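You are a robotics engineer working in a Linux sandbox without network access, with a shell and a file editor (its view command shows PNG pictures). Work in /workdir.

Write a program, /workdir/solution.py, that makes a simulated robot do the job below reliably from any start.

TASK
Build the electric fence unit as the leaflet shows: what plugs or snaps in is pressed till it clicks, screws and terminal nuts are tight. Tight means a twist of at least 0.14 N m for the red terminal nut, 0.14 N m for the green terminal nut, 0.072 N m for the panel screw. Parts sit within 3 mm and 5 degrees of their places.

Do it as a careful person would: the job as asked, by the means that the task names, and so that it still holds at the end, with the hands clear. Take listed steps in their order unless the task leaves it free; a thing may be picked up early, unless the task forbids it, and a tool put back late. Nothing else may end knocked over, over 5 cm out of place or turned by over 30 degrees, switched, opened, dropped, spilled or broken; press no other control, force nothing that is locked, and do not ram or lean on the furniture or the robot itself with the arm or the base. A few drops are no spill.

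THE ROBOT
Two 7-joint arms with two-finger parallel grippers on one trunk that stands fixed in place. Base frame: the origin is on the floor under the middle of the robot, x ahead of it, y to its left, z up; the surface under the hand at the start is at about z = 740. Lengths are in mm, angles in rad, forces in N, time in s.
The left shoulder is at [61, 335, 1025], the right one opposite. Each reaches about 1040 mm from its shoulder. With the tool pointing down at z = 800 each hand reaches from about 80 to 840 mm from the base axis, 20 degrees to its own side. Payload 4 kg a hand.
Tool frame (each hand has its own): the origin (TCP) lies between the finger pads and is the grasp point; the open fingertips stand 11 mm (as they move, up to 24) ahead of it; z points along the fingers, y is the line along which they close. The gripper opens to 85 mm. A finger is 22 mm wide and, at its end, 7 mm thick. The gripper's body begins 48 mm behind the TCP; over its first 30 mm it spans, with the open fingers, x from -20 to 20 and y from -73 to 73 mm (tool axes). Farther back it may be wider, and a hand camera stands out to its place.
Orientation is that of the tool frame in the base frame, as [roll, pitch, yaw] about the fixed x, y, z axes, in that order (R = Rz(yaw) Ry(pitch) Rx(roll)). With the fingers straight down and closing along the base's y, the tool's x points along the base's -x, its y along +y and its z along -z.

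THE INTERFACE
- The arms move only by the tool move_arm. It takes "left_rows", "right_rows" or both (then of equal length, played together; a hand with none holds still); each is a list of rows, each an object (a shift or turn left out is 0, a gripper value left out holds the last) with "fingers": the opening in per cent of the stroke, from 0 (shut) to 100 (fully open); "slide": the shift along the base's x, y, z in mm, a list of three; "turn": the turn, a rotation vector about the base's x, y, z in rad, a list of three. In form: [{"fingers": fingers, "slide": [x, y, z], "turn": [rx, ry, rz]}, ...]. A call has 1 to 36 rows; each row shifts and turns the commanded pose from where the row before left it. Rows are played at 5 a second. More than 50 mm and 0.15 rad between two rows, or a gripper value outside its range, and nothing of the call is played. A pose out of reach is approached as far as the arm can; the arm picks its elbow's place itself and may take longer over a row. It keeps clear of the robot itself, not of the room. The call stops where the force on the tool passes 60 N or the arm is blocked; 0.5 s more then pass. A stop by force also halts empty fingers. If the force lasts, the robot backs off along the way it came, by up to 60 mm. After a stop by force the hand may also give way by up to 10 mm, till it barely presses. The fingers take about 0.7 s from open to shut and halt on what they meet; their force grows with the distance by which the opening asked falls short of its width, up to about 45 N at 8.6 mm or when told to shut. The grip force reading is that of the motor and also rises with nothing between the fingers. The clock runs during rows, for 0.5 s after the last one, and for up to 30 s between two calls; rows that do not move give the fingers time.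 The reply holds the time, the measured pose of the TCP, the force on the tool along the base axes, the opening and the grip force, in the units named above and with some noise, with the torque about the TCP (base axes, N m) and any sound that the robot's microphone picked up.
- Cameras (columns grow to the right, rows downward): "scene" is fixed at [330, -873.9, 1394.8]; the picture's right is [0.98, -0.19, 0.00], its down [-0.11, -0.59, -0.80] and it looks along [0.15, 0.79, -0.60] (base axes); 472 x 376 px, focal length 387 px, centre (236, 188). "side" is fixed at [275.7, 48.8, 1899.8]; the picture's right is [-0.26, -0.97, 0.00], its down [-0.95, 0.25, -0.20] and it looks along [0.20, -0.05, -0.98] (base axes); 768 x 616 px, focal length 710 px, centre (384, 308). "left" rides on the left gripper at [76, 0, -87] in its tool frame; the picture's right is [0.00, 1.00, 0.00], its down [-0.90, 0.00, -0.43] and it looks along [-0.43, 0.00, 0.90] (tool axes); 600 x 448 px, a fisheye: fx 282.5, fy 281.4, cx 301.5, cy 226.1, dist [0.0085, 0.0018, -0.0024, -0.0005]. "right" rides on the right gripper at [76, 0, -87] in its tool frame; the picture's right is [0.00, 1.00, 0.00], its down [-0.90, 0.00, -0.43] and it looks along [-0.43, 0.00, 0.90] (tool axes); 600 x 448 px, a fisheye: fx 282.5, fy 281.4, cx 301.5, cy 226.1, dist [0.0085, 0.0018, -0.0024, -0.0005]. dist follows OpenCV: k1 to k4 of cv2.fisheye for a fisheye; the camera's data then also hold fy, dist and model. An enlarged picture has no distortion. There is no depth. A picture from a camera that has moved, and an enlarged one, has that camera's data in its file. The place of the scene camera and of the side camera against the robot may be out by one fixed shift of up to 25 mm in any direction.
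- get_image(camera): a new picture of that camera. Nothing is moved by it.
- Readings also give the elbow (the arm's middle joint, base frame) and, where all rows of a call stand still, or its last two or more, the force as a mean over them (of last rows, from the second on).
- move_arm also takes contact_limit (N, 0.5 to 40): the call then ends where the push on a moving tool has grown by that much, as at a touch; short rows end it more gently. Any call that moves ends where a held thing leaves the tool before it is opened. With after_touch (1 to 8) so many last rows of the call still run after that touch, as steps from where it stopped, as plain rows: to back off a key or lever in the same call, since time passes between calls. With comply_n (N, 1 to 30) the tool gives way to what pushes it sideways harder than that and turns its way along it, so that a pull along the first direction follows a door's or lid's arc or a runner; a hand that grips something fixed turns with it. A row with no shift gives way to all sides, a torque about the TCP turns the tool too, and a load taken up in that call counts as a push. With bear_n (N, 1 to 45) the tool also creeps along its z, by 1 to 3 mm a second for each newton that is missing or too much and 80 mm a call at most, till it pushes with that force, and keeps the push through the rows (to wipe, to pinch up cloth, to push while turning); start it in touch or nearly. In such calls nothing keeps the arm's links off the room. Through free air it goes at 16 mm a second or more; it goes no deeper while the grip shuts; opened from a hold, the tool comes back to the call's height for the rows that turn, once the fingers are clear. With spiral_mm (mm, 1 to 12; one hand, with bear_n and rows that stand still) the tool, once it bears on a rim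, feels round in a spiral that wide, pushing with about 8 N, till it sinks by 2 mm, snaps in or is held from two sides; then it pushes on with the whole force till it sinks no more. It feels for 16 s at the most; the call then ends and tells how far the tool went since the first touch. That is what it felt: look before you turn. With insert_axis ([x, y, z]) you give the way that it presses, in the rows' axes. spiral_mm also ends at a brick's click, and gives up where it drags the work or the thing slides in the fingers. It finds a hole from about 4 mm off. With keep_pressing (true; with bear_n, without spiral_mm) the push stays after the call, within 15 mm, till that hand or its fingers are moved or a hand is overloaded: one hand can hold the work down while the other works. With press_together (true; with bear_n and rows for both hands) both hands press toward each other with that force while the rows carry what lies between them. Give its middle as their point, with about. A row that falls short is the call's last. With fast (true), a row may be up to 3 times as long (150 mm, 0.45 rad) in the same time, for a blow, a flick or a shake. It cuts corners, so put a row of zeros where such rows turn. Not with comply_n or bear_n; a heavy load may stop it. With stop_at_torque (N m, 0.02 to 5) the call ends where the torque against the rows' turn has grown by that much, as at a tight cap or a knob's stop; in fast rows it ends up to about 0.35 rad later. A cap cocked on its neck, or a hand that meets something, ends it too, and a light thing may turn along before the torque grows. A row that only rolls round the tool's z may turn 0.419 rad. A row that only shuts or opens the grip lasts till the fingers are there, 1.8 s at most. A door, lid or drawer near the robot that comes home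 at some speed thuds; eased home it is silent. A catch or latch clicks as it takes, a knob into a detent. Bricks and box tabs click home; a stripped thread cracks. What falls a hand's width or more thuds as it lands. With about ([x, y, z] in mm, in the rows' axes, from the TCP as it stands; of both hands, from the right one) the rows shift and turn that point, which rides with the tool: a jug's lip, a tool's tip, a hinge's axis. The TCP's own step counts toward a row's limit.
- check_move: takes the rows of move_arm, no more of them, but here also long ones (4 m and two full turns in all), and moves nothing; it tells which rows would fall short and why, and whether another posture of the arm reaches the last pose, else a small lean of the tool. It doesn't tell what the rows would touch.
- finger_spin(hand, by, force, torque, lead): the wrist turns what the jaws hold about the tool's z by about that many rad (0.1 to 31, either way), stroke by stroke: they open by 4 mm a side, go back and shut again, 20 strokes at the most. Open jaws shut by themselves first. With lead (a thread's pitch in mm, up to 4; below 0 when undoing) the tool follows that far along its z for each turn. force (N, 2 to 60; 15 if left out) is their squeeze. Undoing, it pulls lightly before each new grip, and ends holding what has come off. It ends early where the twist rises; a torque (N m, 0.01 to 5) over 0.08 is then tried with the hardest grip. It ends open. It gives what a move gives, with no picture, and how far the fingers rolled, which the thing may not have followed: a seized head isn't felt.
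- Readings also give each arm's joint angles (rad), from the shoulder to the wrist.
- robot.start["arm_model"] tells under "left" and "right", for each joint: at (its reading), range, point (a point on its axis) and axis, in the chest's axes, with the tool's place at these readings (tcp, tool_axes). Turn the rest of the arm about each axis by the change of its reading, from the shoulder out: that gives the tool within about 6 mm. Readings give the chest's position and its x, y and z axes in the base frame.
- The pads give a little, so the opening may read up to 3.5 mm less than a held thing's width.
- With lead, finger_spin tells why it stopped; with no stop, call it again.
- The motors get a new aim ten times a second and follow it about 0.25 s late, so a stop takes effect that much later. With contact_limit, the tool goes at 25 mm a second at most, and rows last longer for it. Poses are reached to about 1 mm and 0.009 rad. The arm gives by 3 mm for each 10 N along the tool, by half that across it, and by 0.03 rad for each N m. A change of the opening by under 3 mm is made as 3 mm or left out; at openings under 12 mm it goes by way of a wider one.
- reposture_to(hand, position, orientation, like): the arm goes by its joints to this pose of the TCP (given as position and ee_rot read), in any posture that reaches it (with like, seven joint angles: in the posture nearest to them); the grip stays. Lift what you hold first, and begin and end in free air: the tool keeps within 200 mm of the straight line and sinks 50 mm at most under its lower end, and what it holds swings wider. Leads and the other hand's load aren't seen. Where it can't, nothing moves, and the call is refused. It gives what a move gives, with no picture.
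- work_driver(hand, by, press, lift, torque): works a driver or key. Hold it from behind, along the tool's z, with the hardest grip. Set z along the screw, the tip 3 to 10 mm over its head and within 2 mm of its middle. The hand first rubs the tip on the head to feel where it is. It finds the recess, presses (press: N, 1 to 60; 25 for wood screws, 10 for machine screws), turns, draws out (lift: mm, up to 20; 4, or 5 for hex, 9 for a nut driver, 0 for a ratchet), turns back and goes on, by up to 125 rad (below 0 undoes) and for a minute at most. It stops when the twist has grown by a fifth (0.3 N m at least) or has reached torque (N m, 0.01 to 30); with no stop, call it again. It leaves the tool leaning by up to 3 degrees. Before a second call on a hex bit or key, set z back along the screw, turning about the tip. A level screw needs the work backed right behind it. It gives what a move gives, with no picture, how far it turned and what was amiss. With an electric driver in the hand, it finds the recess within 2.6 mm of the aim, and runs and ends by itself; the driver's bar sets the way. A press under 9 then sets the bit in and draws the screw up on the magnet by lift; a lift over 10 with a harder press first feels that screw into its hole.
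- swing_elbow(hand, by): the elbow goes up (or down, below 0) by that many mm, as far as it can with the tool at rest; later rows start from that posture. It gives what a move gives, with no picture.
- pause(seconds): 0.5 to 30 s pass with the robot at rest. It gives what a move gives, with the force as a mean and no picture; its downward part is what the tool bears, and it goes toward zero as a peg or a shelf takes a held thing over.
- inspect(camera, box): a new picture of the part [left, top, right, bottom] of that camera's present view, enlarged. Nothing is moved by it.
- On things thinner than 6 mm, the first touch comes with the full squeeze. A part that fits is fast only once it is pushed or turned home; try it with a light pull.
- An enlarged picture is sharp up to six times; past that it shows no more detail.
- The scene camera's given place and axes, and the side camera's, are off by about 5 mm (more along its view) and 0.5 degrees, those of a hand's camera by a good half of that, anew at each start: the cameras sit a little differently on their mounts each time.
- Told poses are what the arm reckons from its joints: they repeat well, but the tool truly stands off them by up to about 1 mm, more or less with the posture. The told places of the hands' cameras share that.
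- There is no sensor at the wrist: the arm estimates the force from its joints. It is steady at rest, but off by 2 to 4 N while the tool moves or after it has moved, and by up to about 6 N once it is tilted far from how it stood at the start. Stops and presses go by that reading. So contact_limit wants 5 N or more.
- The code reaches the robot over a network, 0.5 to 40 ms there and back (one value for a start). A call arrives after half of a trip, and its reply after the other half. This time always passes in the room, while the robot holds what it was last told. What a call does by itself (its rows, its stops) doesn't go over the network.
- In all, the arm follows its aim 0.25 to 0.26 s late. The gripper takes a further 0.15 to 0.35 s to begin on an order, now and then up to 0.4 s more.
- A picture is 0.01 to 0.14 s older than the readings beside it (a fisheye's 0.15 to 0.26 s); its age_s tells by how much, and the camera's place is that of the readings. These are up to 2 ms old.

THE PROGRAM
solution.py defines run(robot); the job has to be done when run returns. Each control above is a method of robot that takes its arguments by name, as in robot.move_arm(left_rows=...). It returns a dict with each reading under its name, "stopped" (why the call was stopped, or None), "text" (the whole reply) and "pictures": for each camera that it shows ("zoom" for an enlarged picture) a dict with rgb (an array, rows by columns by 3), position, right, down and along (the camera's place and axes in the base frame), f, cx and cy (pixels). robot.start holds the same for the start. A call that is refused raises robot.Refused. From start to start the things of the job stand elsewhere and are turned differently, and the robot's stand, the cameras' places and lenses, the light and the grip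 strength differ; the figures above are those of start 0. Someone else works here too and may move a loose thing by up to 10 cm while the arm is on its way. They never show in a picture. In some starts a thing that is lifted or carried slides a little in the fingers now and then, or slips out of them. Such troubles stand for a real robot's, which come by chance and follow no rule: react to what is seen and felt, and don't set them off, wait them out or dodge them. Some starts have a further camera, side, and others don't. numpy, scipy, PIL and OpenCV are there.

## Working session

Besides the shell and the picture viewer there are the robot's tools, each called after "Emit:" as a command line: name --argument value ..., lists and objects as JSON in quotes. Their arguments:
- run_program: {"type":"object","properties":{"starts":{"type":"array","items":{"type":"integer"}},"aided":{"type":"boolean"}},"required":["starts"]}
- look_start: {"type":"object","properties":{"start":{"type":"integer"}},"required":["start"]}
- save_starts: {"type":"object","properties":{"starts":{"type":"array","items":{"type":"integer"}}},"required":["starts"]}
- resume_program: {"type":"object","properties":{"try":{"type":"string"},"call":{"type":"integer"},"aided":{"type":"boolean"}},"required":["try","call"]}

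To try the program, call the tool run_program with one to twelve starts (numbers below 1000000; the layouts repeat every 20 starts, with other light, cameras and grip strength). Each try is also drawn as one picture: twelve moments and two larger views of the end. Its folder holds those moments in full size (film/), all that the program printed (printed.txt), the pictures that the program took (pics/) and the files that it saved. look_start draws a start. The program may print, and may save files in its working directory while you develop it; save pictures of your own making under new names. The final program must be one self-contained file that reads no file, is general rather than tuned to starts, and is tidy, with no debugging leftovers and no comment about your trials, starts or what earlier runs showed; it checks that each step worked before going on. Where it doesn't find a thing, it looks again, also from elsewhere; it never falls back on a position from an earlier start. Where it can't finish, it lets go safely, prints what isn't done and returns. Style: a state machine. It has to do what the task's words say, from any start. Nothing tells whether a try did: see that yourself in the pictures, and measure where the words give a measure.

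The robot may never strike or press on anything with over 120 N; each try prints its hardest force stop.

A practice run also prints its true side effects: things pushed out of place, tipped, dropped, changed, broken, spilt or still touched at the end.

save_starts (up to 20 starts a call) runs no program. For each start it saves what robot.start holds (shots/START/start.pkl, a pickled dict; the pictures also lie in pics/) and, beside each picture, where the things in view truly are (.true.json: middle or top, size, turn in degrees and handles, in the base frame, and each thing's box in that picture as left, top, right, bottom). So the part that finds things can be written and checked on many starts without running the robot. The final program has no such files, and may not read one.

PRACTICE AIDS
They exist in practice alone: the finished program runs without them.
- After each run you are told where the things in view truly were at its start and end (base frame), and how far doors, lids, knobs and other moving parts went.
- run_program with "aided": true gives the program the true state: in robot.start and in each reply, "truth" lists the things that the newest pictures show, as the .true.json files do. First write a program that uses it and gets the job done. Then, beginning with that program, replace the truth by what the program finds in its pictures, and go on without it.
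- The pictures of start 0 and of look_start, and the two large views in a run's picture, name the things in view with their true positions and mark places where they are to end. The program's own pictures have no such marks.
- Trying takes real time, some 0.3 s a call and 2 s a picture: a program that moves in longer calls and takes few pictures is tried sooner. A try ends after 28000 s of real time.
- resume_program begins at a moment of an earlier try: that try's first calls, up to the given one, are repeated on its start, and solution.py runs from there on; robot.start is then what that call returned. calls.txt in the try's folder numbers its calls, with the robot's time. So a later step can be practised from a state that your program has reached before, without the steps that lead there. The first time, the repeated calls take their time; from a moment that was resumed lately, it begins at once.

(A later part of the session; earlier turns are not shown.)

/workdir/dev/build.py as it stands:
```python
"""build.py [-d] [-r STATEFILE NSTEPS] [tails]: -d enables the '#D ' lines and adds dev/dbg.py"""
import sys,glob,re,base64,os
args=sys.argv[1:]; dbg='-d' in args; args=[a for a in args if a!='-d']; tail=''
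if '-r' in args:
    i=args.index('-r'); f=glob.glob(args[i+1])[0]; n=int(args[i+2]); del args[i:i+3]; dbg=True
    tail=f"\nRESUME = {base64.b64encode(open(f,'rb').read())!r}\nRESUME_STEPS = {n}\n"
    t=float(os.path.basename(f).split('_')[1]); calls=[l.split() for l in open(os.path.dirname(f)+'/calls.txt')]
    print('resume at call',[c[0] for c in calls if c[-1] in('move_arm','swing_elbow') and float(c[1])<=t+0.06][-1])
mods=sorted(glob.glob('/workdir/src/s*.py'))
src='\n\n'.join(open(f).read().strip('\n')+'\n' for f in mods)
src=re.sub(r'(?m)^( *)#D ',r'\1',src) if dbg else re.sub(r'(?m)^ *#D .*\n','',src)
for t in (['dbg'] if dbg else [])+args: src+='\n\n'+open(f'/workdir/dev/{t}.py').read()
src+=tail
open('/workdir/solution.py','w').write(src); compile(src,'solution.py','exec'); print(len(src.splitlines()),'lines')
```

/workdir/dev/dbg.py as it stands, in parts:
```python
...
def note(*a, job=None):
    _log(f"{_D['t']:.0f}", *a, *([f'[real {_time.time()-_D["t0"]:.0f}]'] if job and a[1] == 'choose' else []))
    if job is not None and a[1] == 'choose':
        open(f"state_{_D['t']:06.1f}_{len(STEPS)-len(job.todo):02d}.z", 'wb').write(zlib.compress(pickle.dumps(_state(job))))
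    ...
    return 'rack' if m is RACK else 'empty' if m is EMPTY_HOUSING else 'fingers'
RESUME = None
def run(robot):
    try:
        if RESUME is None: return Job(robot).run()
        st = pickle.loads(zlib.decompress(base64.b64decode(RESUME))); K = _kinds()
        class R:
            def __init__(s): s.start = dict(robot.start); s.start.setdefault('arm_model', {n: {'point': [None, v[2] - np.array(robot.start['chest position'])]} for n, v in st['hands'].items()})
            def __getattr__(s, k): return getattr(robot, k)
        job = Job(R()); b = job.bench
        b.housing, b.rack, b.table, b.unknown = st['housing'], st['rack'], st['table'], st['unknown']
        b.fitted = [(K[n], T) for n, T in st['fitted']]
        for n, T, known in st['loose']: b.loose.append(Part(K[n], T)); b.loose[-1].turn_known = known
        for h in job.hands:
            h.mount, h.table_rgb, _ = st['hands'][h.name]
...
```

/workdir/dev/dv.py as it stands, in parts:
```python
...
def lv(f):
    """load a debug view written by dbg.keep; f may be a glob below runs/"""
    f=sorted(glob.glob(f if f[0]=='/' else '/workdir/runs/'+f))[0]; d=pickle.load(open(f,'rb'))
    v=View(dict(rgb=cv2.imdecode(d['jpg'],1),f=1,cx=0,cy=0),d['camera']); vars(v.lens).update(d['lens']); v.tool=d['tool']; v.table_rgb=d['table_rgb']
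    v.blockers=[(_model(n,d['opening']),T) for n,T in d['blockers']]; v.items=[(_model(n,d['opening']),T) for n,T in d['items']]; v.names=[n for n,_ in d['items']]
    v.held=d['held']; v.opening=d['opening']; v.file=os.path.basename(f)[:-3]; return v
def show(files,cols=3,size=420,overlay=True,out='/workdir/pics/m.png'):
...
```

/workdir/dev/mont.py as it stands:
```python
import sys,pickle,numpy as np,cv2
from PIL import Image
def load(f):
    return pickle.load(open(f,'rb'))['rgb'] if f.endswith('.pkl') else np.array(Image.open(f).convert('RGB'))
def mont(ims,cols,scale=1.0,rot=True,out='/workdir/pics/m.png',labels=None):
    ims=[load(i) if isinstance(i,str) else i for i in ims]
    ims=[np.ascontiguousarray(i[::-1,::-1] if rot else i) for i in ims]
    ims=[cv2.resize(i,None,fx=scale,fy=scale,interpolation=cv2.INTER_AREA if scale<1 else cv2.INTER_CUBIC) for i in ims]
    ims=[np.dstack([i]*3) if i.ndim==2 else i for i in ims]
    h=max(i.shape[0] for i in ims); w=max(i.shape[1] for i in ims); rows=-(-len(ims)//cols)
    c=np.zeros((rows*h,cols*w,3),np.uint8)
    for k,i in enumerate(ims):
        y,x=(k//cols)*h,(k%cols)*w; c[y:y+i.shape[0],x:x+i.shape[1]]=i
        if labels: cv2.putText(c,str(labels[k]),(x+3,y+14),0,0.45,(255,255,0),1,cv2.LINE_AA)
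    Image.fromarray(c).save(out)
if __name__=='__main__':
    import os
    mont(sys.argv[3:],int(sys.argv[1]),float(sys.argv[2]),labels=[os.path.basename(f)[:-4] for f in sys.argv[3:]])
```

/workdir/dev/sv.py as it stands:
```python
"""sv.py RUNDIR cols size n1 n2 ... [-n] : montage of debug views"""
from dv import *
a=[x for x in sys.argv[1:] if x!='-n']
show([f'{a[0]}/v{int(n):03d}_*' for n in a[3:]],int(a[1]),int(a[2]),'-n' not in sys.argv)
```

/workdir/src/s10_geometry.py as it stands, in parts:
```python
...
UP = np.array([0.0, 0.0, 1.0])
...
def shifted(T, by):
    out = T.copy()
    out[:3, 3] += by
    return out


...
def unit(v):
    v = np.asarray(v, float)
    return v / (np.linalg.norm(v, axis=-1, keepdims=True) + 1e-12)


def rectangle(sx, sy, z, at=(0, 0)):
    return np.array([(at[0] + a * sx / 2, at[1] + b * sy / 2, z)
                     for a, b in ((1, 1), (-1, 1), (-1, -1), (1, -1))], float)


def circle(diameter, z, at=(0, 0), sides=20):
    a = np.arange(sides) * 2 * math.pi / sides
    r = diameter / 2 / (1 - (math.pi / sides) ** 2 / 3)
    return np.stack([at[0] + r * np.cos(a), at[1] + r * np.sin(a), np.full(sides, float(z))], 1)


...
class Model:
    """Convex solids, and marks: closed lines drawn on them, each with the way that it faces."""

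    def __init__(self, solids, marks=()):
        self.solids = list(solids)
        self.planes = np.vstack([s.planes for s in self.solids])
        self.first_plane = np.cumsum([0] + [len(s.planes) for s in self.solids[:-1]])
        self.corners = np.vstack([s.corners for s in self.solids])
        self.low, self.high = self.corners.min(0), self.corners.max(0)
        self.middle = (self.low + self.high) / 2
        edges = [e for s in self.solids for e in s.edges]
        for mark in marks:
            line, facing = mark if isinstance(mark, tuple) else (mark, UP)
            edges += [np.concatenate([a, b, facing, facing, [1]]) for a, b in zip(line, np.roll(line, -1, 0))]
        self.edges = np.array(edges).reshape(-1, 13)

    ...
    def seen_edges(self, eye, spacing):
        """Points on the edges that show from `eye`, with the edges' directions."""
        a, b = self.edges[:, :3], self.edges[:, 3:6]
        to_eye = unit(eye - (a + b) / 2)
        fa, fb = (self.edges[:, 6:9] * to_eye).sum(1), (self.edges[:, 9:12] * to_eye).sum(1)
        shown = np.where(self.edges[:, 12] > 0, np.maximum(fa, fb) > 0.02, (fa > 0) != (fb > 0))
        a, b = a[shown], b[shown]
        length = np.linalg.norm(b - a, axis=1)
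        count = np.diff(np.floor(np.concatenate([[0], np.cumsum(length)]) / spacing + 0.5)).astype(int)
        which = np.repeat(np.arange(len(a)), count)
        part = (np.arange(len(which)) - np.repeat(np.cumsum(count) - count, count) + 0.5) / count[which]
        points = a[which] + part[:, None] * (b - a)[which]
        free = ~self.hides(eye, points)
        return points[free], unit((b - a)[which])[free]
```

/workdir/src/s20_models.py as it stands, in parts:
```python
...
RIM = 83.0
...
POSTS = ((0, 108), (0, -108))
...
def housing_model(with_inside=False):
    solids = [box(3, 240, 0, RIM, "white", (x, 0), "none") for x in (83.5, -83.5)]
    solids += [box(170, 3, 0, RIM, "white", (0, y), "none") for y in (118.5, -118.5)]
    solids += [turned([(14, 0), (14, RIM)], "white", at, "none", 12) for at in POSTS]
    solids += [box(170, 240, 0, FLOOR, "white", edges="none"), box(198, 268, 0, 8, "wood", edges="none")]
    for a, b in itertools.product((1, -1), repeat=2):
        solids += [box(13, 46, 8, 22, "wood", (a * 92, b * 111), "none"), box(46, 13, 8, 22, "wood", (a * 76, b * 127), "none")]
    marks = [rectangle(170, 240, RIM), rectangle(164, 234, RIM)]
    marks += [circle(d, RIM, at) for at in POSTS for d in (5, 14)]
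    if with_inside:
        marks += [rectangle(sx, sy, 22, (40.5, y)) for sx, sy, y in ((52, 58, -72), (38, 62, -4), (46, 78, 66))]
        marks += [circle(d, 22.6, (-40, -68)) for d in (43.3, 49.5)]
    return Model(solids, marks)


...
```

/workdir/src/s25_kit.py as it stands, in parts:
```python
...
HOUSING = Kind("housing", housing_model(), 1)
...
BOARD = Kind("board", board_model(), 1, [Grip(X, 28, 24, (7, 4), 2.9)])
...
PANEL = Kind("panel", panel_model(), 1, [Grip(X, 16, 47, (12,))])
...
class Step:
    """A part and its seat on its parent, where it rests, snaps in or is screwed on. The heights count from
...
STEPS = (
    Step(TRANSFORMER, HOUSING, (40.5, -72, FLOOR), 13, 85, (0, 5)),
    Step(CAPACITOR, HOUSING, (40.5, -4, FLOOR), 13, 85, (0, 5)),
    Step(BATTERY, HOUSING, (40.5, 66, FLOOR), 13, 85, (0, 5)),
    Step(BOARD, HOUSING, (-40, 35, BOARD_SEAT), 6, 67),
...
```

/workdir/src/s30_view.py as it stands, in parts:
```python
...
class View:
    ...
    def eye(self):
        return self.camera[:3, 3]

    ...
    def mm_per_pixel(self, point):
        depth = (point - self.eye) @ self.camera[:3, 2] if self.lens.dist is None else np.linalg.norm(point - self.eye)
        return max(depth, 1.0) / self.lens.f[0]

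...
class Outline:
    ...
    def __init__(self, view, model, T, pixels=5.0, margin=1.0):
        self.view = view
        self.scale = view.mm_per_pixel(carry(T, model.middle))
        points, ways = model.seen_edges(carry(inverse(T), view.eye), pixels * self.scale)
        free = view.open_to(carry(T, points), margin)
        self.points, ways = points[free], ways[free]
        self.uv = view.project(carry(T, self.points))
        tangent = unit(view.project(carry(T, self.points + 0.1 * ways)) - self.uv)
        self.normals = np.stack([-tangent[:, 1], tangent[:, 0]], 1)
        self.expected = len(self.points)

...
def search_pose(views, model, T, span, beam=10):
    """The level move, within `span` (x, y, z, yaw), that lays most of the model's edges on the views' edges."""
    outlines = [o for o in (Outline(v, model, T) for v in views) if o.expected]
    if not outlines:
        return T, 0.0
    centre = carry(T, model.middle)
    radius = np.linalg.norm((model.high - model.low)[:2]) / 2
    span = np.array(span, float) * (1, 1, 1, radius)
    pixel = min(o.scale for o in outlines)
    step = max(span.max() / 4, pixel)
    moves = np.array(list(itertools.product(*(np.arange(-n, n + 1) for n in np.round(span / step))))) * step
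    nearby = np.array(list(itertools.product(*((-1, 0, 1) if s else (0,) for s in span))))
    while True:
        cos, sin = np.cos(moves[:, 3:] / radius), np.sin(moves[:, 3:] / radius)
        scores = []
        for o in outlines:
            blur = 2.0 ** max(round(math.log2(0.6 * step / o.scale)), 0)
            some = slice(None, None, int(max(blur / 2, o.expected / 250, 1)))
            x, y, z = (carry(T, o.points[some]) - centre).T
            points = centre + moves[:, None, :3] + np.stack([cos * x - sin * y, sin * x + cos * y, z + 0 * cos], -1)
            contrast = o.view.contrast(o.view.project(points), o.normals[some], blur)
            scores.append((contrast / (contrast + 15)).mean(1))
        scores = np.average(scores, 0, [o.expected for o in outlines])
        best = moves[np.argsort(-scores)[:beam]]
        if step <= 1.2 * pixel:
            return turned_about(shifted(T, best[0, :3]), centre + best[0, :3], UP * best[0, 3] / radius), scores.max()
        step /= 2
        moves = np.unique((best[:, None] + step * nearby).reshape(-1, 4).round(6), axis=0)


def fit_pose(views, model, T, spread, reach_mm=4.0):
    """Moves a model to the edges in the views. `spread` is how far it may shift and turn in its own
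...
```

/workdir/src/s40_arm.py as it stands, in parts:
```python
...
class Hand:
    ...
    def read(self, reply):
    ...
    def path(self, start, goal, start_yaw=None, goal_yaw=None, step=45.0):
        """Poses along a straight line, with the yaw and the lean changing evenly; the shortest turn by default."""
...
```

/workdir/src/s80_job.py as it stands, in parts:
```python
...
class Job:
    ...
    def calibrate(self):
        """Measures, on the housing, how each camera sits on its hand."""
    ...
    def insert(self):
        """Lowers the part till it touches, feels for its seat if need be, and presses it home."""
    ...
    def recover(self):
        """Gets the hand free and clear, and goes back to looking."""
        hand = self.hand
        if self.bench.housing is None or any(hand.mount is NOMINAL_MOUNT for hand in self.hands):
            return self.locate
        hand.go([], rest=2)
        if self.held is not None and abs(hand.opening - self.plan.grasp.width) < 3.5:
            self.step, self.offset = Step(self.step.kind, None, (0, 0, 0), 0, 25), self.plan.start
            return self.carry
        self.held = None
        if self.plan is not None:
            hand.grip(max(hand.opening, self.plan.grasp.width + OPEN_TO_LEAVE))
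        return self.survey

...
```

View /workdir/pics/m.png

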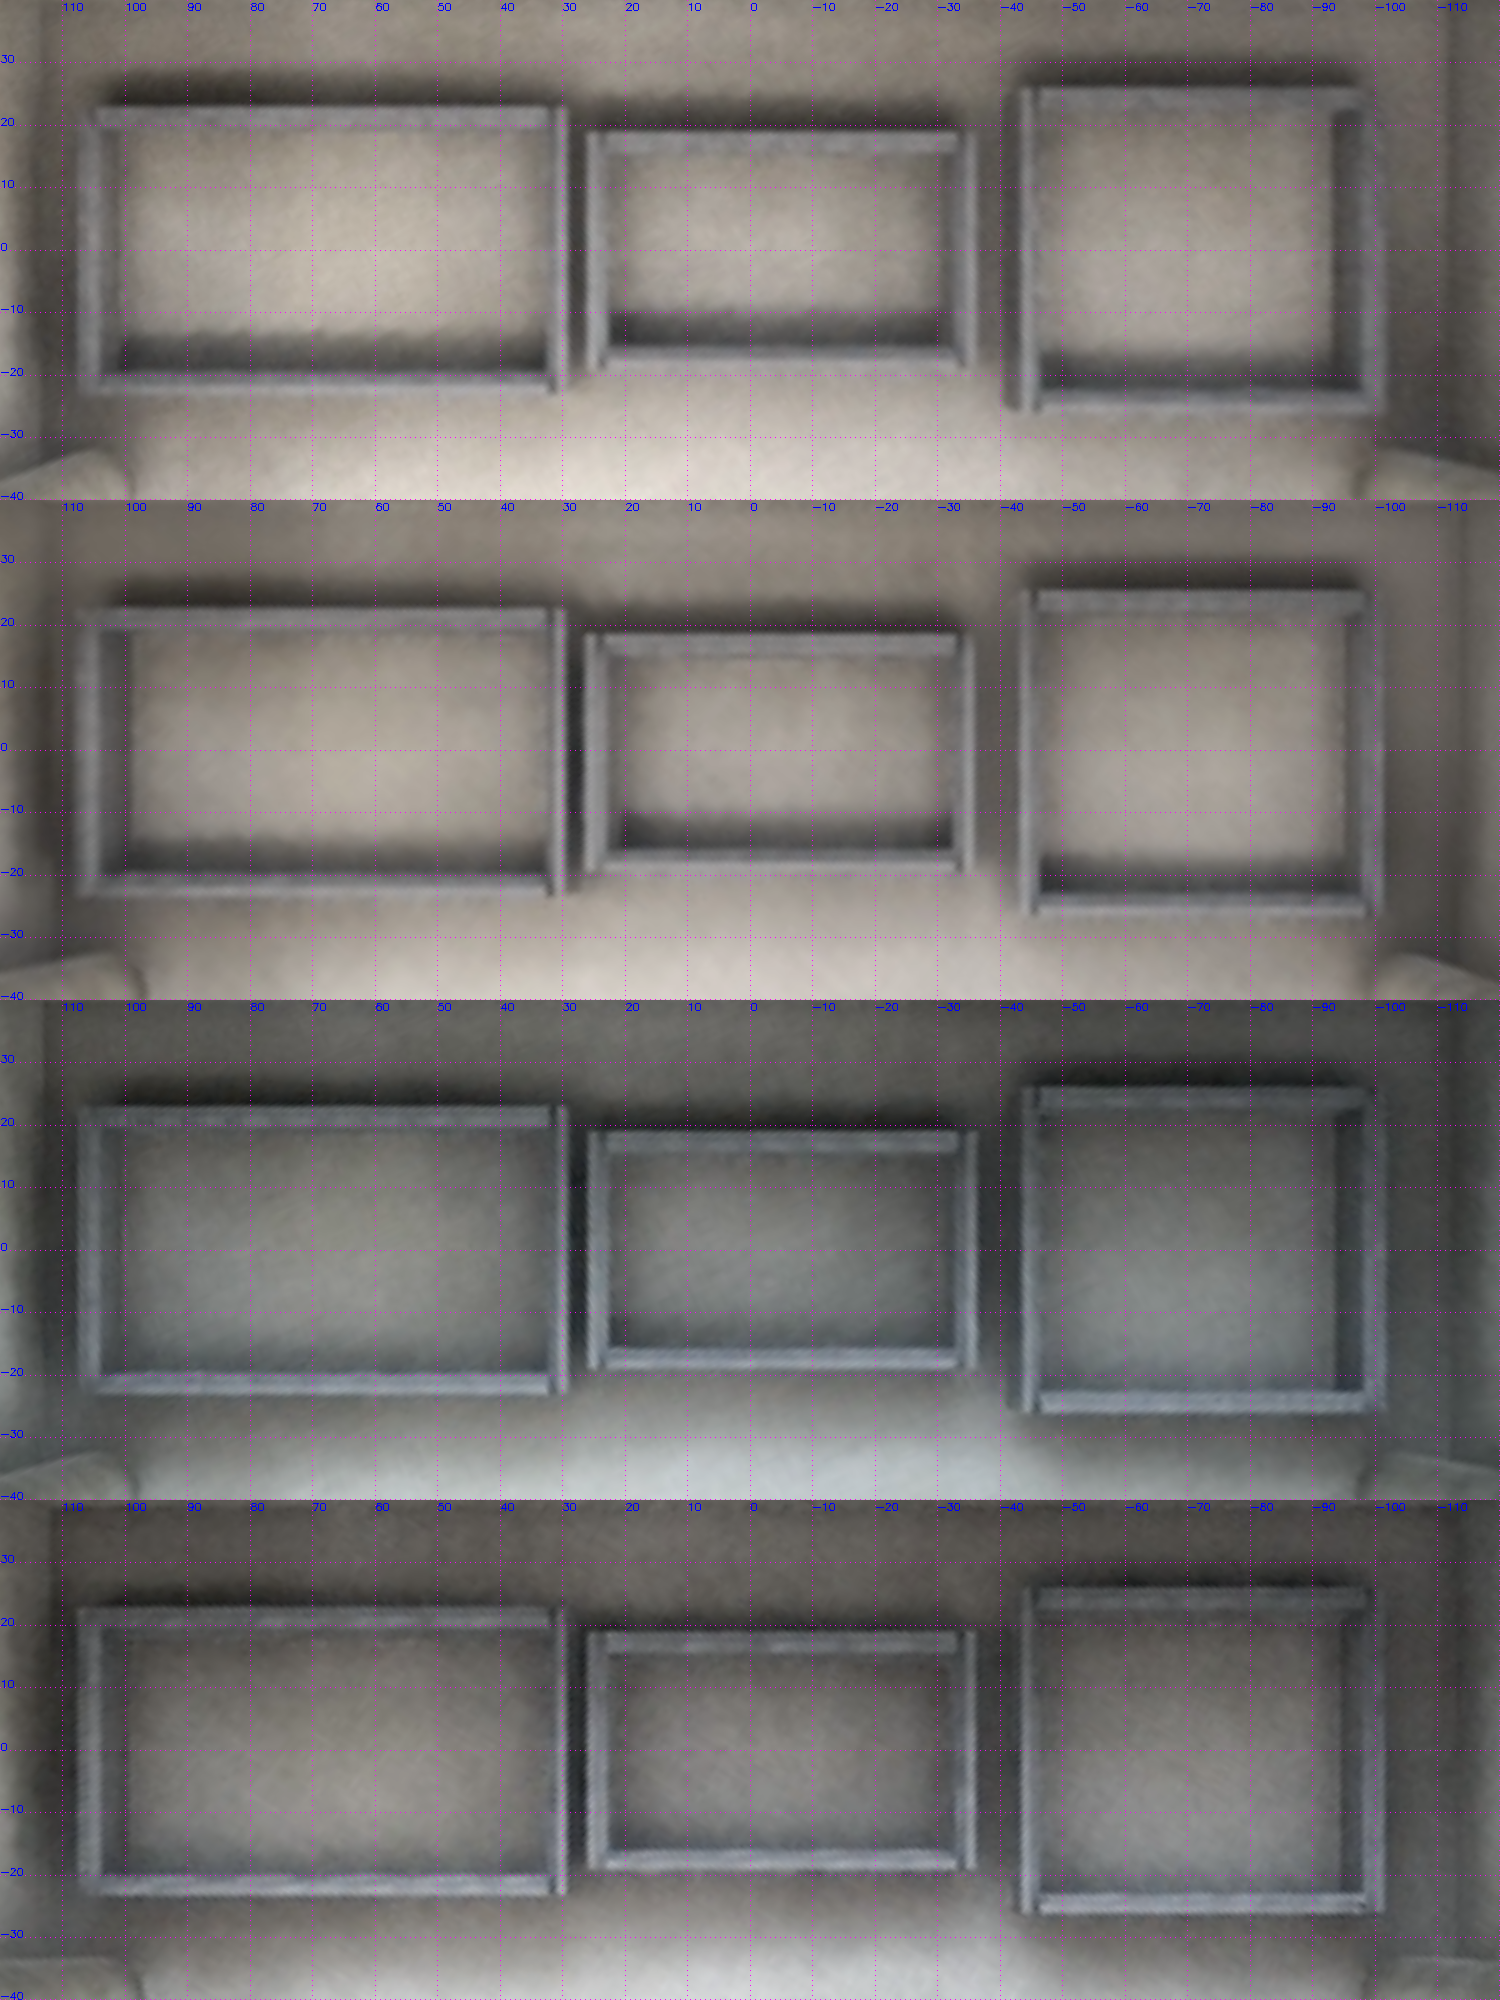

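```bash
cd /workdir; sed -i 's/(40.5, -72, FLOOR)/(40, -72, FLOOR)/; s/(40.5, -4, FLOOR)/(40, -5, FLOOR)/; s/(40.5, 66, FLOOR)/(40, 68, FLOOR)/' src/s25_kit.py; sed -i 's/(40.5, y)) for sx, sy, y in ((52, 58, -72), (38, 62, -4), (46, 78, 66))/(40, y)) for sx, sy, y in ((52, 58, -72), (38, 62, -5), (46, 78, 68))/' src/s20_models.py; cat > /tmp/a.py <<'EOF'
import sys; sys.path.insert(0,'/workdir/dev')
from dv import *
vs=[lv(f'024_start20/v{n:03d}_*') for n in (7,8,9,10)]
for v in vs:
    H=v.items[0][1]
    T,_=search_pose([v],HOUSING.model,H,(3,3,3,.01)); T,s=fit_pose([v],HOUSING.model,T,(5,5,5,.02,.02,.02),1.5)
    T2,s2=fit_pose([v],HOUSING.model,H,(5,5,5,.02,.02,.02),1.5)
    print((T-H)[:3,3],s,(T2-H)[:3,3],s2, v.mm_per_pixel(H[:3,3]))
show(['024_start20/v070_*','024_start20/v071_*']+vs,3,600)
EOF
python3 /tmp/a.py
```

```text
[0.29 0.1  0.34] 0.8669527896995708 [0.29 0.1  0.34] 0.8669527896995708 0.8345172341498318
[-0.26 -0.12 -0.06] 0.8047210300429185 [-0.3  -0.1  -0.06] 0.8047210300429185 0.8332709923883834
[-0.08 -0.23 -0.31] 0.8589981447124304 [-0.08 -0.23 -0.31] 0.8589981447124304 0.6785259755770587
[ 0.36 -0.03 -0.44] 0.9979550102249489 [ 0.36 -0.03 -0.43] 0.9979550102249489 0.7885420232099293
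```

View /workdir/pics/m.png

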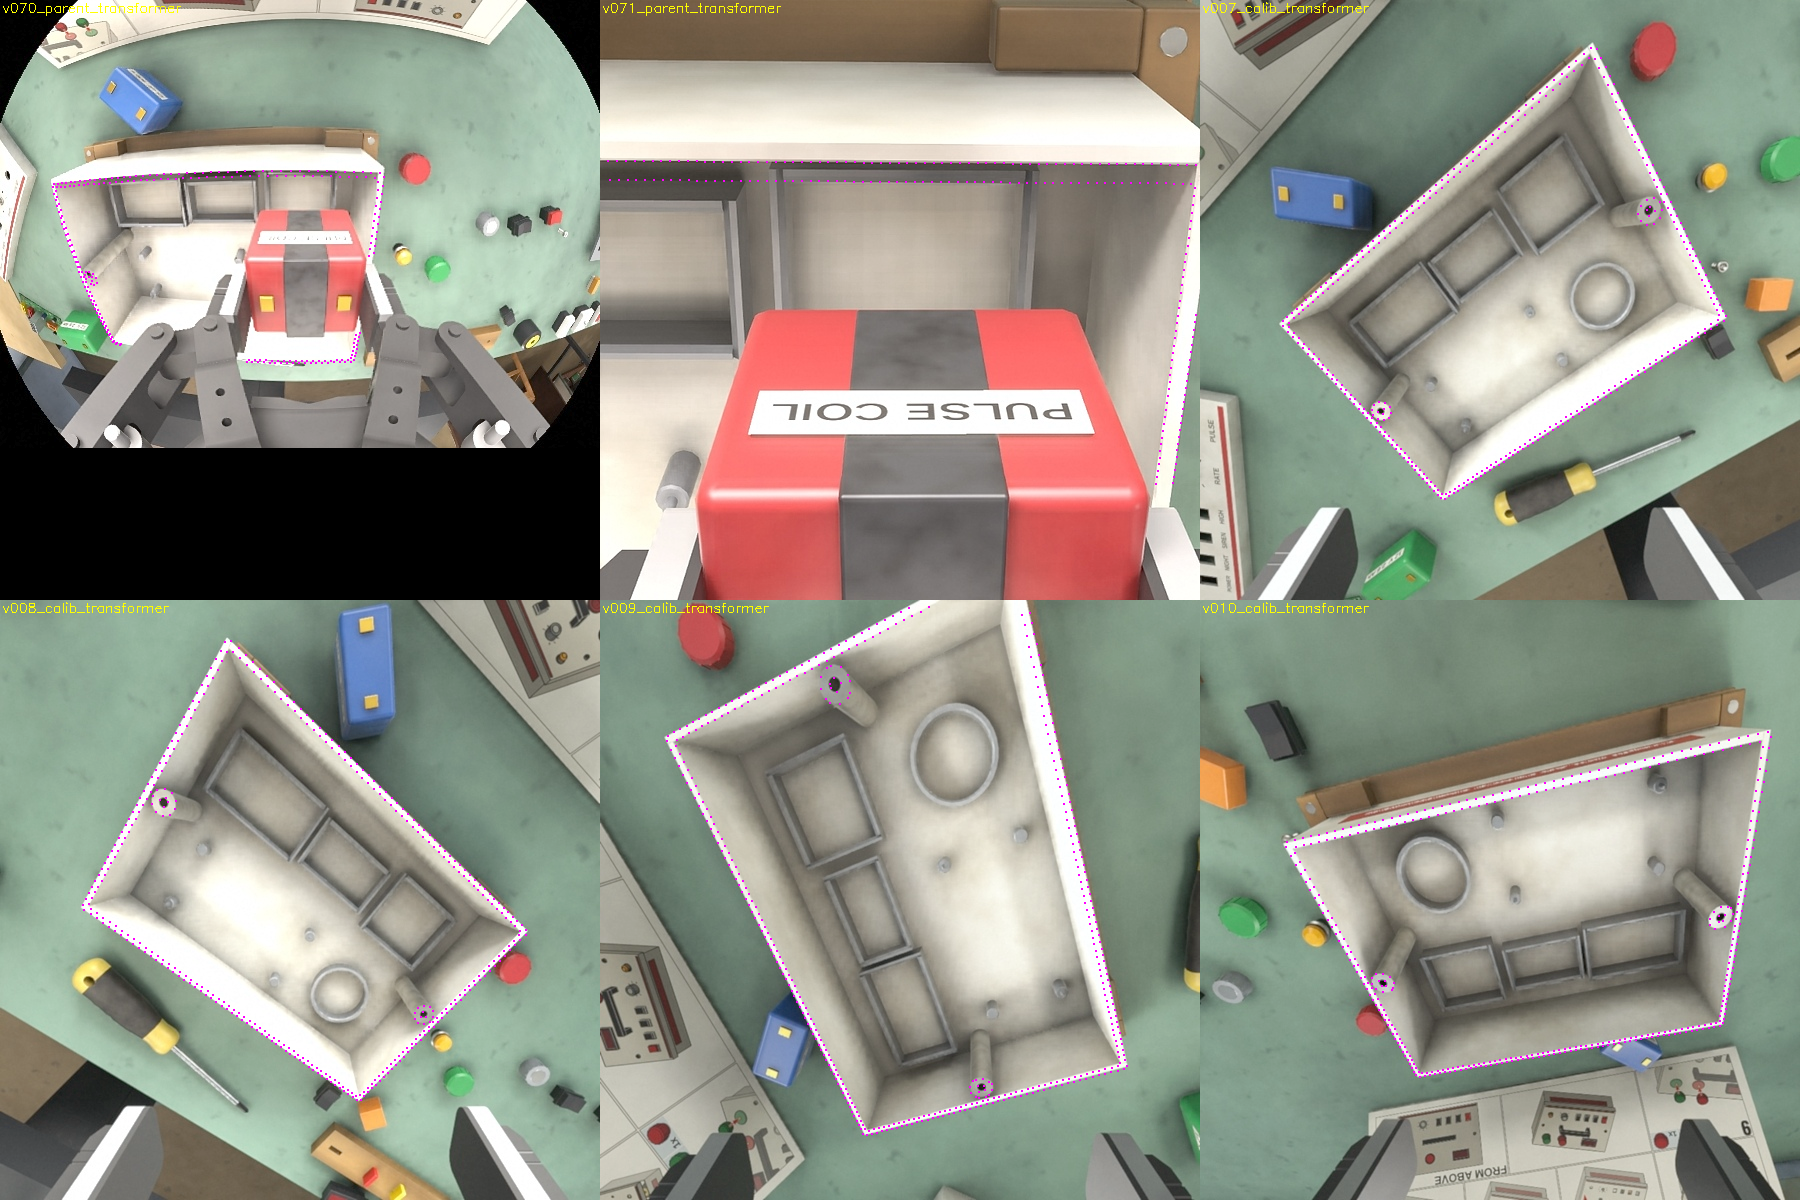

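```bash
cd /workdir; python3 - <<'EOF'
import re
def sub(f,a,b,n=1):
    s=open(f).read(); assert s.count(a)>=1,(f,a); open(f,'w').write(s.replace(a,b) if n==0 else s.replace(a,b,n))
g='src/s10_geometry.py'
sub(g,'''    """Convex solids, and marks: closed lines drawn on them, each with the way that it faces."""

    def __init__(self, solids, marks=()):''','''    """Convex solids, and closed level lines on them: marks, and the brinks where a top drops off to their right."""

    def __init__(self, solids, marks=(), brinks=()):''')
sub(g,'''        for mark in marks:
            line, facing = mark if isinstance(mark, tuple) else (mark, UP)
            edges += [np.concatenate([a, b, facing, facing, [1]]) for a, b in zip(line, np.roll(line, -1, 0))]
''','''        for line, drops in [(line, False) for line in marks] + [(line, True) for line in brinks]:
            edges += [np.concatenate([a, b, UP, unit(np.cross(b - a, UP)) if drops else UP, [1]])
                      for a, b in zip(line, np.roll(line, -1, 0))]
''')
sub(g,'''        """Points on the edges that show from `eye`, with the edges' directions."""''','''        """Points on the edges that show from `eye`, the edges' directions, and how sure each is to show:
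        less so a crease between two faces in view, which may be lit alike."""''')
sub(g,'''        a, b = a[shown], b[shown]
''','''        crease = (np.minimum(fa, fb) > 0) & (fa != fb)
        a, b, trust = a[shown], b[shown], np.where(crease[shown], 0.45, 1)
''')
sub(g,"return points[free], unit((b - a)[which])[free]","return points[free], unit((b - a)[which])[free], trust[which][free]")
m='src/s20_models.py'
sub(m,'''    marks = [rectangle(170, 240, RIM), rectangle(164, 234, RIM)]
    marks += [circle(d, RIM, at) for at in POSTS for d in (5, 14)]''','''    marks = [circle(d, RIM, at) for at in POSTS for d in (5, 14)]''')
sub(m,'''(-40, -68)) for d in (43.3, 49.5)]
    return Model(solids, marks)''','''(-40, -68)) for d in (43.3, 49.5)]
    return Model(solids, marks, [rectangle(170, 240, RIM), rectangle(164, 234, RIM)[::-1]])''')
v='src/s30_view.py'
sub(v,"points, ways = model.seen_edges","points, ways, trust = model.seen_edges")
sub(v,"self.points, ways = points[free], ways[free]","self.points, ways, self.trust = points[free], ways[free], trust[free]")
sub(v,"scores.append((contrast / (contrast + 15)).mean(1))","scores.append(np.average(contrast / (contrast + 15), 1, o.trust[some]))")
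EOF
cat > /tmp/a.py <<'EOF'
import sys; sys.path.insert(0,'/workdir/dev')
from dv import *
for s in (20,23,30):
    fs=sorted(glob.glob(f'/workdir/runs/024_start{s}/v*calib*'))
    for i in range(0,len(fs),4):
        vs=[lv(f) for f in fs[i:i+4]]; H=vs[0].items[0][1]
        for d in ((0,0,0),(-3,-2.5,0)):
            h,m,e=calibrate(vs,shifted(H,d)); print(s,i,h[:3,3],m[:3,3],round(e,2))
    for f in sorted(glob.glob(f'/workdir/runs/024_start{s}/v*parent*')):
        v=lv(f)
        if v.lens.dist is None or v.names[0]!='housing': continue
        out=[]
        for d in ((0,0,0),(2,1,0),(-2,-1,0)):
            T,_=search_pose([v],HOUSING.model,shifted(H,d),(5,5,0,.02)); T,sh=fit_pose([v],HOUSING.model,T,(2,2,.5,.002,.002,.01),1.5); out.append((T-H)[:2,3])
        print('  ',v.file,*out,round(sh,2))
EOF
python3 /tmp/a.py
```

```text
20 0 [590.14 -49.94 740.12] [ 81.01  -1.89 -87.62] 0.28
20 0 [590.14 -49.94 740.12] [ 81.01  -1.89 -87.62] 0.28
20 4 [590.34 -49.89 739.97] [ 75.77  -0.24 -88.27] 0.48
20 4 [590.34 -49.89 739.97] [ 75.77  -0.24 -88.27] 0.48
20 8 [590.31 -49.83 740.13] [ 81.06  -1.88 -87.5 ] 0.38
20 8 [590.31 -49.83 740.13] [ 81.06  -1.88 -87.5 ] 0.38
20 12 [590.38 -49.91 739.99] [ 76.17  -0.32 -88.25] 0.37
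20 12 [590.38 -49.91 739.99] [ 76.17  -0.32 -88.25] 0.37
20 16 [590.29 -49.89 740.1 ] [ 80.86  -2.03 -87.49] 0.2
20 16 [590.29 -49.89 740.1 ] [ 80.86  -2.03 -87.49] 0.2
20 20 [590.39 -49.92 739.9 ] [ 76.13  -0.29 -88.41] 0.46
20 20 [590.39 -49.92 739.9 ] [ 76.12  -0.29 -88.41] 0.46
   v070_parent_transformer [-0.03 -0.21] [-0.04 -0.23] [-0.02 -0.19] 0.63
   v072_parent_transformer [-0.63 -0.45] [-0.66 -0.5 ] [-0.64 -0.48] 0.67
   v078_parent_capacitor [-0.83 -0.4 ] [-0.83 -0.41] [-0.83 -0.4 ] 0.79
   v080_parent_capacitor [-0.62 -1.39] [-0.62 -1.4 ] [-0.63 -1.4 ] 0.81
   v086_parent_battery [-0.72 -1.52] [-0.72 -1.54] [-0.72 -1.55] 0.77
   v088_parent_battery [ 0.09 -0.95] [ 0.08 -0.93] [ 0.08 -0.93] 0.79
   v094_parent_board [-0.23 -0.5 ] [-0.23 -0.33] [-0.23 -0.34] 0.87
   v096_parent_board [-0.38 -0.8 ] [-0.38 -0.84] [-0.39 -0.88] 0.82
   v102_parent_siren [-0.22 -0.4 ] [-0.22 -0.39] [-0.22 -0.39] 0.83
   v104_parent_siren [-0.75 -0.59] [-0.75 -0.59] [-0.75 -0.59] 0.79
23 0 [539.81 -49.84 740.09] [ 73.71   1.13 -81.85] 0.2
23 0 [539.81 -49.84 740.09] [ 73.7    1.13 -81.85] 0.2
23 4 [539.81 -50.26 740.18] [ 75.75  -0.49 -81.26] 0.37
23 4 [539.81 -50.26 740.18] [ 75.75  -0.49 -81.26] 0.37
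   v050_parent_transformer [-0.2  0.5] [-0.19  0.48] [-0.2   0.49] 1.0
   v052_parent_transformer [-0.08  0.66] [-0.07  0.66] [-0.08  0.66] 1.0
   v058_parent_capacitor [-0.04  0.41] [-0.03  0.41] [-0.03  0.41] 1.0
   v060_parent_capacitor [0.11 0.37] [0.11 0.36] [0.12 0.36] 1.0
   v066_parent_battery [-0.01 -0.39] [-0.01 -0.41] [-0.01 -0.42] 0.99
   v068_parent_battery [-0.24  0.26] [-0.24  0.27] [-0.24  0.27] 1.0
   v074_parent_board [-0.24  0.5 ] [-0.24  0.53] [-0.24  0.53] 1.0
   v076_parent_board [-0.1  0.4] [-0.1   0.36] [-0.1   0.42] 1.0
   v082_parent_siren [-0.23  1.01] [-0.23  1.01] [-0.23  1.01] 1.0
   v084_parent_siren [-0.16  0.95] [-0.16  0.95] [-0.16  0.95] 1.0
30 0 [690.36 -49.51 740.1 ] [ 75.3    0.94 -83.83] 0.49
30 0 [690.36 -49.51 740.1 ] [ 75.3    0.94 -83.83] 0.49
30 4 [689.87 -50.16 740.1 ] [ 77.59   0.1  -82.37] 0.24
30 4 [689.87 -50.16 740.1 ] [ 77.59   0.1  -82.37] 0.24
   v050_parent_transformer [0.46 0.19] [0.46 0.18] [0.46 0.18] 0.89
   v052_parent_transformer [0.62 0.29] [0.62 0.28] [0.62 0.29] 0.84
   v058_parent_capacitor [0.45 1.06] [0.45 1.06] [0.45 1.06] 0.84
   v060_parent_capacitor [0.32 1.17] [0.31 1.18] [0.31 1.17] 0.8
   v066_parent_battery [-0.09  0.13] [-0.09  0.13] [-0.09  0.12] 0.99
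   v068_parent_battery [-0.27 -0.18] [-0.27 -0.2 ] [-0.27 -0.19] 0.98
   v074_parent_board [-0.11  0.33] [-0.11  0.37] [-0.11  0.37] 0.99
   v076_parent_board [-0.16  0.24] [-0.16  0.25] [-0.17  0.23] 0.97
   v082_parent_siren [0.18 0.32] [0.19 0.31] [0.18 0.32] 0.99
   v084_parent_siren [0.62 0.32] [0.62 0.32] [0.62 0.32] 0.99
```

```bash
cd /workdir; cat > dev/ed.py <<'EOF'
def sub(f,a,b,n=1):
    f='/workdir/src/'+[x for x in __import__('os').listdir('/workdir/src') if x.startswith(f)][0] if f[0]=='s' and len(f)==3 else f
    s=open(f).read(); assert s.count(a)>=1,(f,a); assert n==0 or s.count(a)==1,(f,a,'many'); open(f,'w').write(s.replace(a,b))
EOF
python3 - <<'EOF'
import sys; sys.path.insert(0,'dev')
from ed import sub
sub('s80','''            self.step, self.offset = Step(self.step.kind, None, (0, 0, 0), 0, 25), self.plan.start
''','''            self.step, self.offset = Step(self.step.kind, None, (0, 0, 0), 9, 25), np.eye(4)
            self.step.seat = self.plan.start
''')
sub('dev/dbg.py','''RESUME = None
''','''RESUME = None
import os
if 'FAST' in globals():
    Job.tighten = Job.verify
    TRIES_A_STEP = 3
    _stop = Job.stop
    def stop(self):
        if len(self.todo) > 1 and self.todo[0].kind not in (PANEL, BOARD) and self.held is None and self.bench.housing is not None:
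            note('SKIPPED', self.todo.pop(0).kind.name); self.setbacks = self.surveys = 0; self.failed_grasps = []
            return self.choose
        return _stop(self)
    Job.stop = stop
''')
sub('dev/build.py',"for t in (['dbg']","if '-f' in args: args.remove('-f'); src+='\\nFAST = 1\\n'\nfor t in (['dbg']")
EOF
python3 dev/build.py -d -f
```

```text
1880 lines
```

Emit:
run_program --starts '[31,32,33,34,35,36,37,38,39,41,42,44]'

```text
start 31: the simulator could not run this start; take another

start 32: the simulator could not run this start; take another

start 33: the program ran to its end; ended at 1234 s after 657 calls; force stops 0; side effects: none; picture: runs/025_start33/film.png
truly, at the start (base frame, mm): battery pack middle [379.0, 222.0, 767.0], turned 29.0 degrees; pulse capacitor middle [272.0, -80.0, 764.0], turned -22.0 degrees; pulse transformer middle [581.0, -280.0, 766.0], turned 162.0 degrees; round siren middle [314.0, -413.0, 758.0], turned 120.0 degrees; control board middle [362.0, 369.0, 756.0], turned 144.0 degrees; fence unit panel middle [541.0, 320.0, 766.0], turned 96.0 degrees; plug-in relay middle [429.0, -149.0, 754.0], turned -71.0 degrees; red fuse middle [315.0, -175.0, 759.0], turned -90.0 degrees; yellow fuse middle [315.0, -215.0, 759.0], turned -90.0 degrees; panel screw middle [382.0, -227.0, 748.0], turned -163.0 degrees; panel screw middle [487.0, -446.0, 748.0], turned -175.0 degrees; rocker switch middle [562.0, -352.0, 752.0], turned -95.0 degrees; rocker switch middle [611.0, -148.0, 752.0], turned 68.0 degrees; rocker switch middle [412.0, -324.0, 752.0], turned -112.0 degrees; rocker switch middle [460.0, -211.0, 752.0], turned -40.0 degrees; voltage display middle [482.0, -274.0, 750.0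], turned -110.0 degrees
truly, at the end (base frame, mm): battery pack middle [530.0, 118.0, 777.0], turned -91.0 degrees; pulse capacitor middle [530.0, 45.0, 774.0], turned 90.0 degrees; pulse transformer middle [530.0, -21.0, 776.0], turned -90.0 degrees; round siren middle [450.0, -18.0, 768.0], turned 165.0 degrees; control board middle [449.0, 86.0, 784.0], turned -90.0 degrees; fence unit panel middle [491.0, 50.0, 834.0], turned -90.0 degrees; plug-in relay middle [449.0, 120.0, 786.0], turned -90.0 degrees; red fuse middle [450.0, 64.0, 782.0], turned -90.0 degrees; yellow fuse middle [449.0, 43.0, 783.0], turned -90.0 degrees; panel screw middle [490.0, 158.0, 828.0], turned -132.0 degrees; panel screw middle [490.0, -58.0, 828.0], turned -114.0 degrees; rocker switch middle [439.0, 142.0, 826.0], turned -90.0 degrees; rocker switch middle [439.0, 112.0, 826.0], turned 90.0 degrees; rocker switch middle [439.0, 52.0, 826.0], turned -90.0 degrees; rocker switch middle [439.0, 82.0, 826.0], turned 90.0 degrees; voltage display middle [543.0, 112.0, 826.0], turned -90.0 degrees
The fence unit is built.

start 34: the program did not end by itself; ended at 108 s after 80 calls; force stops 0; side effects: none; picture: runs/025_start34/film.png
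truly, at the start (base frame, mm): battery pack middle [510.0, 243.0, 767.0], turned 30.0 degrees; pulse capacitor middle [777.0, -243.0, 764.0], turned -168.0 degrees; pulse transformer middle [891.0, -525.0, 766.0], turned -25.0 degrees; round siren middle [616.0, -239.0, 758.0], turned 8.0 degrees; control board middle [510.0, 382.0, 756.0], turned -115.0 degrees; fence unit panel middle [773.0, 358.0, 766.0], turned -161.0 degrees; plug-in relay middle [616.0, -458.0, 754.0], turned -153.0 degrees; red fuse middle [515.0, -275.0, 759.0], turned -90.0 degrees; yellow fuse middle [515.0, -315.0, 759.0], turned -90.0 degrees; panel screw middle [740.0, -378.0, 748.0], turned -10.0 degrees; panel screw middle [667.0, -396.0, 748.0], turned -142.0 degrees; rocker switch middle [713.0, -325.0, 752.0], turned -8.0 degrees; rocker switch middle [627.0, -302.0, 752.0], turned 112.0 degrees; rocker switch middle [905.0, -331.0, 752.0], turned 155.0 degrees; rocker switch middle [537.0, -182.0, 752.0], turned 142.0 degrees; voltage display middle [681.0, -266.0, 750.0], turned 94.0 degrees
truly, at the end (base frame, mm): battery pack middle [510.0, 243.0, 767.0], turned 30.0 degrees; pulse capacitor middle [777.0, -243.0, 764.0], turned -168.0 degrees; pulse transformer middle [891.0, -525.0, 766.0], turned -25.0 degrees; round siren middle [616.0, -239.0, 758.0], turned 8.0 degrees; control board middle [510.0, 382.0, 756.0], turned -115.0 degrees; fence unit panel middle [773.0, 358.0, 766.0], turned -161.0 degrees; plug-in relay middle [616.0, -458.0, 754.0], turned -153.0 degrees; red fuse middle [515.0, -275.0, 759.0], turned -90.0 degrees; yellow fuse middle [515.0, -315.0, 759.0], turned -90.0 degrees; panel screw middle [740.0, -378.0, 748.0], turned -10.0 degrees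; panel screw middle [667.0, -396.0, 748.0], turned -142.0 degrees; rocker switch middle [713.0, -325.0, 752.0], turned -8.0 degrees; rocker switch middle [627.0, -302.0, 752.0], turned 112.0 degrees; rocker switch middle [905.0, -331.0, 752.0], turned 155.0 degrees; rocker switch middle [537.0, -182.0, 752.0], turned 142.0 degrees; voltage display middle [681.0, -266.0, 750.0], turned 94.0 degrees

start 35: the simulator could not run this start; take another

start 36: the program ran to its end; ended at 1221 s after 667 calls; force stops 0; side effects: none; picture: runs/025_start36/film.png
truly, at the start (base frame, mm): battery pack middle [409.0, 299.0, 767.0], turned -106.0 degrees; pulse capacitor middle [650.0, -84.0, 764.0], turned 137.0 degrees; pulse transformer middle [488.0, -222.0, 766.0], turned 161.0 degrees; round siren middle [790.0, -355.0, 758.0], turned 9.0 degrees; control board middle [422.0, 414.0, 756.0], turned 149.0 degrees; fence unit panel middle [670.0, 431.0, 766.0], turned -6.0 degrees; plug-in relay middle [605.0, -167.0, 754.0], turned 19.0 degrees; red fuse middle [415.0, -125.0, 759.0], turned -90.0 degrees; yellow fuse middle [415.0, -165.0, 759.0], turned -90.0 degrees; panel screw middle [487.0, -120.0, 748.0], turned -136.0 degrees; panel screw middle [782.0, -187.0, 748.0], turned -67.0 degrees; rocker switch middle [463.0, -290.0, 752.0], turned 169.0 degrees; rocker switch middle [731.0, -39.0, 752.0], turned 109.0 degrees; rocker switch middle [432.0, -10.0, 752.0], turned 85.0 degrees; rocker switch middle [373.0, -120.0, 752.0], turned -82.0 degrees; voltage display middle [561.0, -97.0, 750.0], turned 49.0 degrees
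truly, at the end (base frame, mm): battery pack middle [631.0, 168.0, 777.0], turned 90.0 degrees; pulse capacitor middle [631.0, 95.0, 774.0], turned -90.0 degrees; pulse transformer middle [631.0, 29.0, 776.0], turned -90.0 degrees; round siren middle [551.0, 33.0, 768.0], turned -4.0 degrees; control board middle [551.0, 135.0, 784.0], turned -90.0 degrees; fence unit panel middle [591.0, 100.0, 834.0], turned -90.0 degrees; plug-in relay middle [551.0, 170.0, 787.0], turned 90.0 degrees; red fuse middle [552.0, 113.0, 782.0], turned -90.0 degrees; yellow fuse middle [551.0, 92.0, 782.0], turned -90.0 degrees; panel screw middle [591.0, 208.0, 828.0], turned -106.0 degrees; panel screw middle [590.0, -8.0, 828.0], turned -49.0 degrees; rocker switch middle [539.0, 193.0, 826.0], turned -90.0 degrees; rocker switch middle [539.0, 133.0, 826.0], turned 90.0 degrees; rocker switch middle [539.0, 163.0, 826.0], turned 90.0 degrees; rocker switch middle [539.0, 103.0, 826.0], turned -90.0 degrees; voltage display middle [643.0, 162.0, 826.0], turned -90.0 degrees
The fence unit is built.

start 37: the simulator could not run this start; take another

start 38: the simulator could not run this start; take another

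start 39: the program ran to its end; ended at 1566 s after 868 calls; force stops 0; side effects: none; picture: runs/025_start39/film.png
truly, at the start (base frame, mm): battery pack middle [454.0, 329.0, 767.0], turned -129.0 degrees; pulse capacitor middle [545.0, -181.0, 764.0], turned -64.0 degrees; pulse transformer middle [876.0, -151.0, 766.0], turned 13.0 degrees; round siren middle [682.0, -330.0, 758.0], turned -157.0 degrees; control board middle [465.0, 479.0, 756.0], turned -11.0 degrees; fence unit panel middle [720.0, 557.0, 766.0], turned -19.0 degrees; plug-in relay middle [607.0, -132.0, 754.0], turned -137.0 degrees; red fuse middle [465.0, -75.0, 759.0], turned -90.0 degrees; yellow fuse middle [465.0, -115.0, 759.0], turned -90.0 degrees; panel screw middle [781.0, -315.0, 748.0], turned 168.0 degrees; panel screw middle [456.0, -286.0, 748.0], turned 129.0 degrees; rocker switch middle [609.0, -326.0, 752.0], turned -55.0 degrees; rocker switch middle [422.0, -37.0, 752.0], turned -31.0 degrees; rocker switch middle [518.0, 52.0, 752.0], turned 94.0 degrees; rocker switch middle [422.0, -306.0, 752.0], turned 160.0 degrees; voltage display middle [524.0, -279.0, 750.0], turned -69.0 degrees
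truly, at the end (base frame, mm): battery pack middle [680.0, 217.0, 777.0], turned 90.0 degrees; pulse capacitor middle [680.0, 146.0, 774.0], turned -90.0 degrees; pulse transformer middle [680.0, 78.0, 776.0], turned 90.0 degrees; round siren middle [600.0, 81.0, 768.0], turned -64.0 degrees; control board middle [600.0, 185.0, 784.0], turned -91.0 degrees; fence unit panel middle [639.0, 151.0, 834.0], turned -90.0 degrees; plug-in relay middle [600.0, 219.0, 786.0], turned 89.0 degrees; red fuse middle [600.0, 163.0, 782.0], turned -91.0 degrees; yellow fuse middle [600.0, 142.0, 782.0], turned -90.0 degrees; panel screw middle [640.0, 42.0, 828.0], turned -163.0 degrees; panel screw middle [640.0, 258.0, 828.0], turned 152.0 degrees; rocker switch middle [587.0, 242.0, 826.0], turned -90.0 degrees; rocker switch middle [587.0, 182.0, 826.0], turned -90.0 degrees; rocker switch middle [587.0, 212.0, 826.0], turned 90.0 degrees; rocker switch middle [587.0, 152.0, 827.0], turned -90.0 degrees; voltage display middle [691.0, 213.0, 826.0], turned -90.0 degrees
The fence unit is built.

start 41: the simulator could not run this start; take another

start 42: the simulator could not run this start; take another

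start 44: the simulator could not run this start; take another
```

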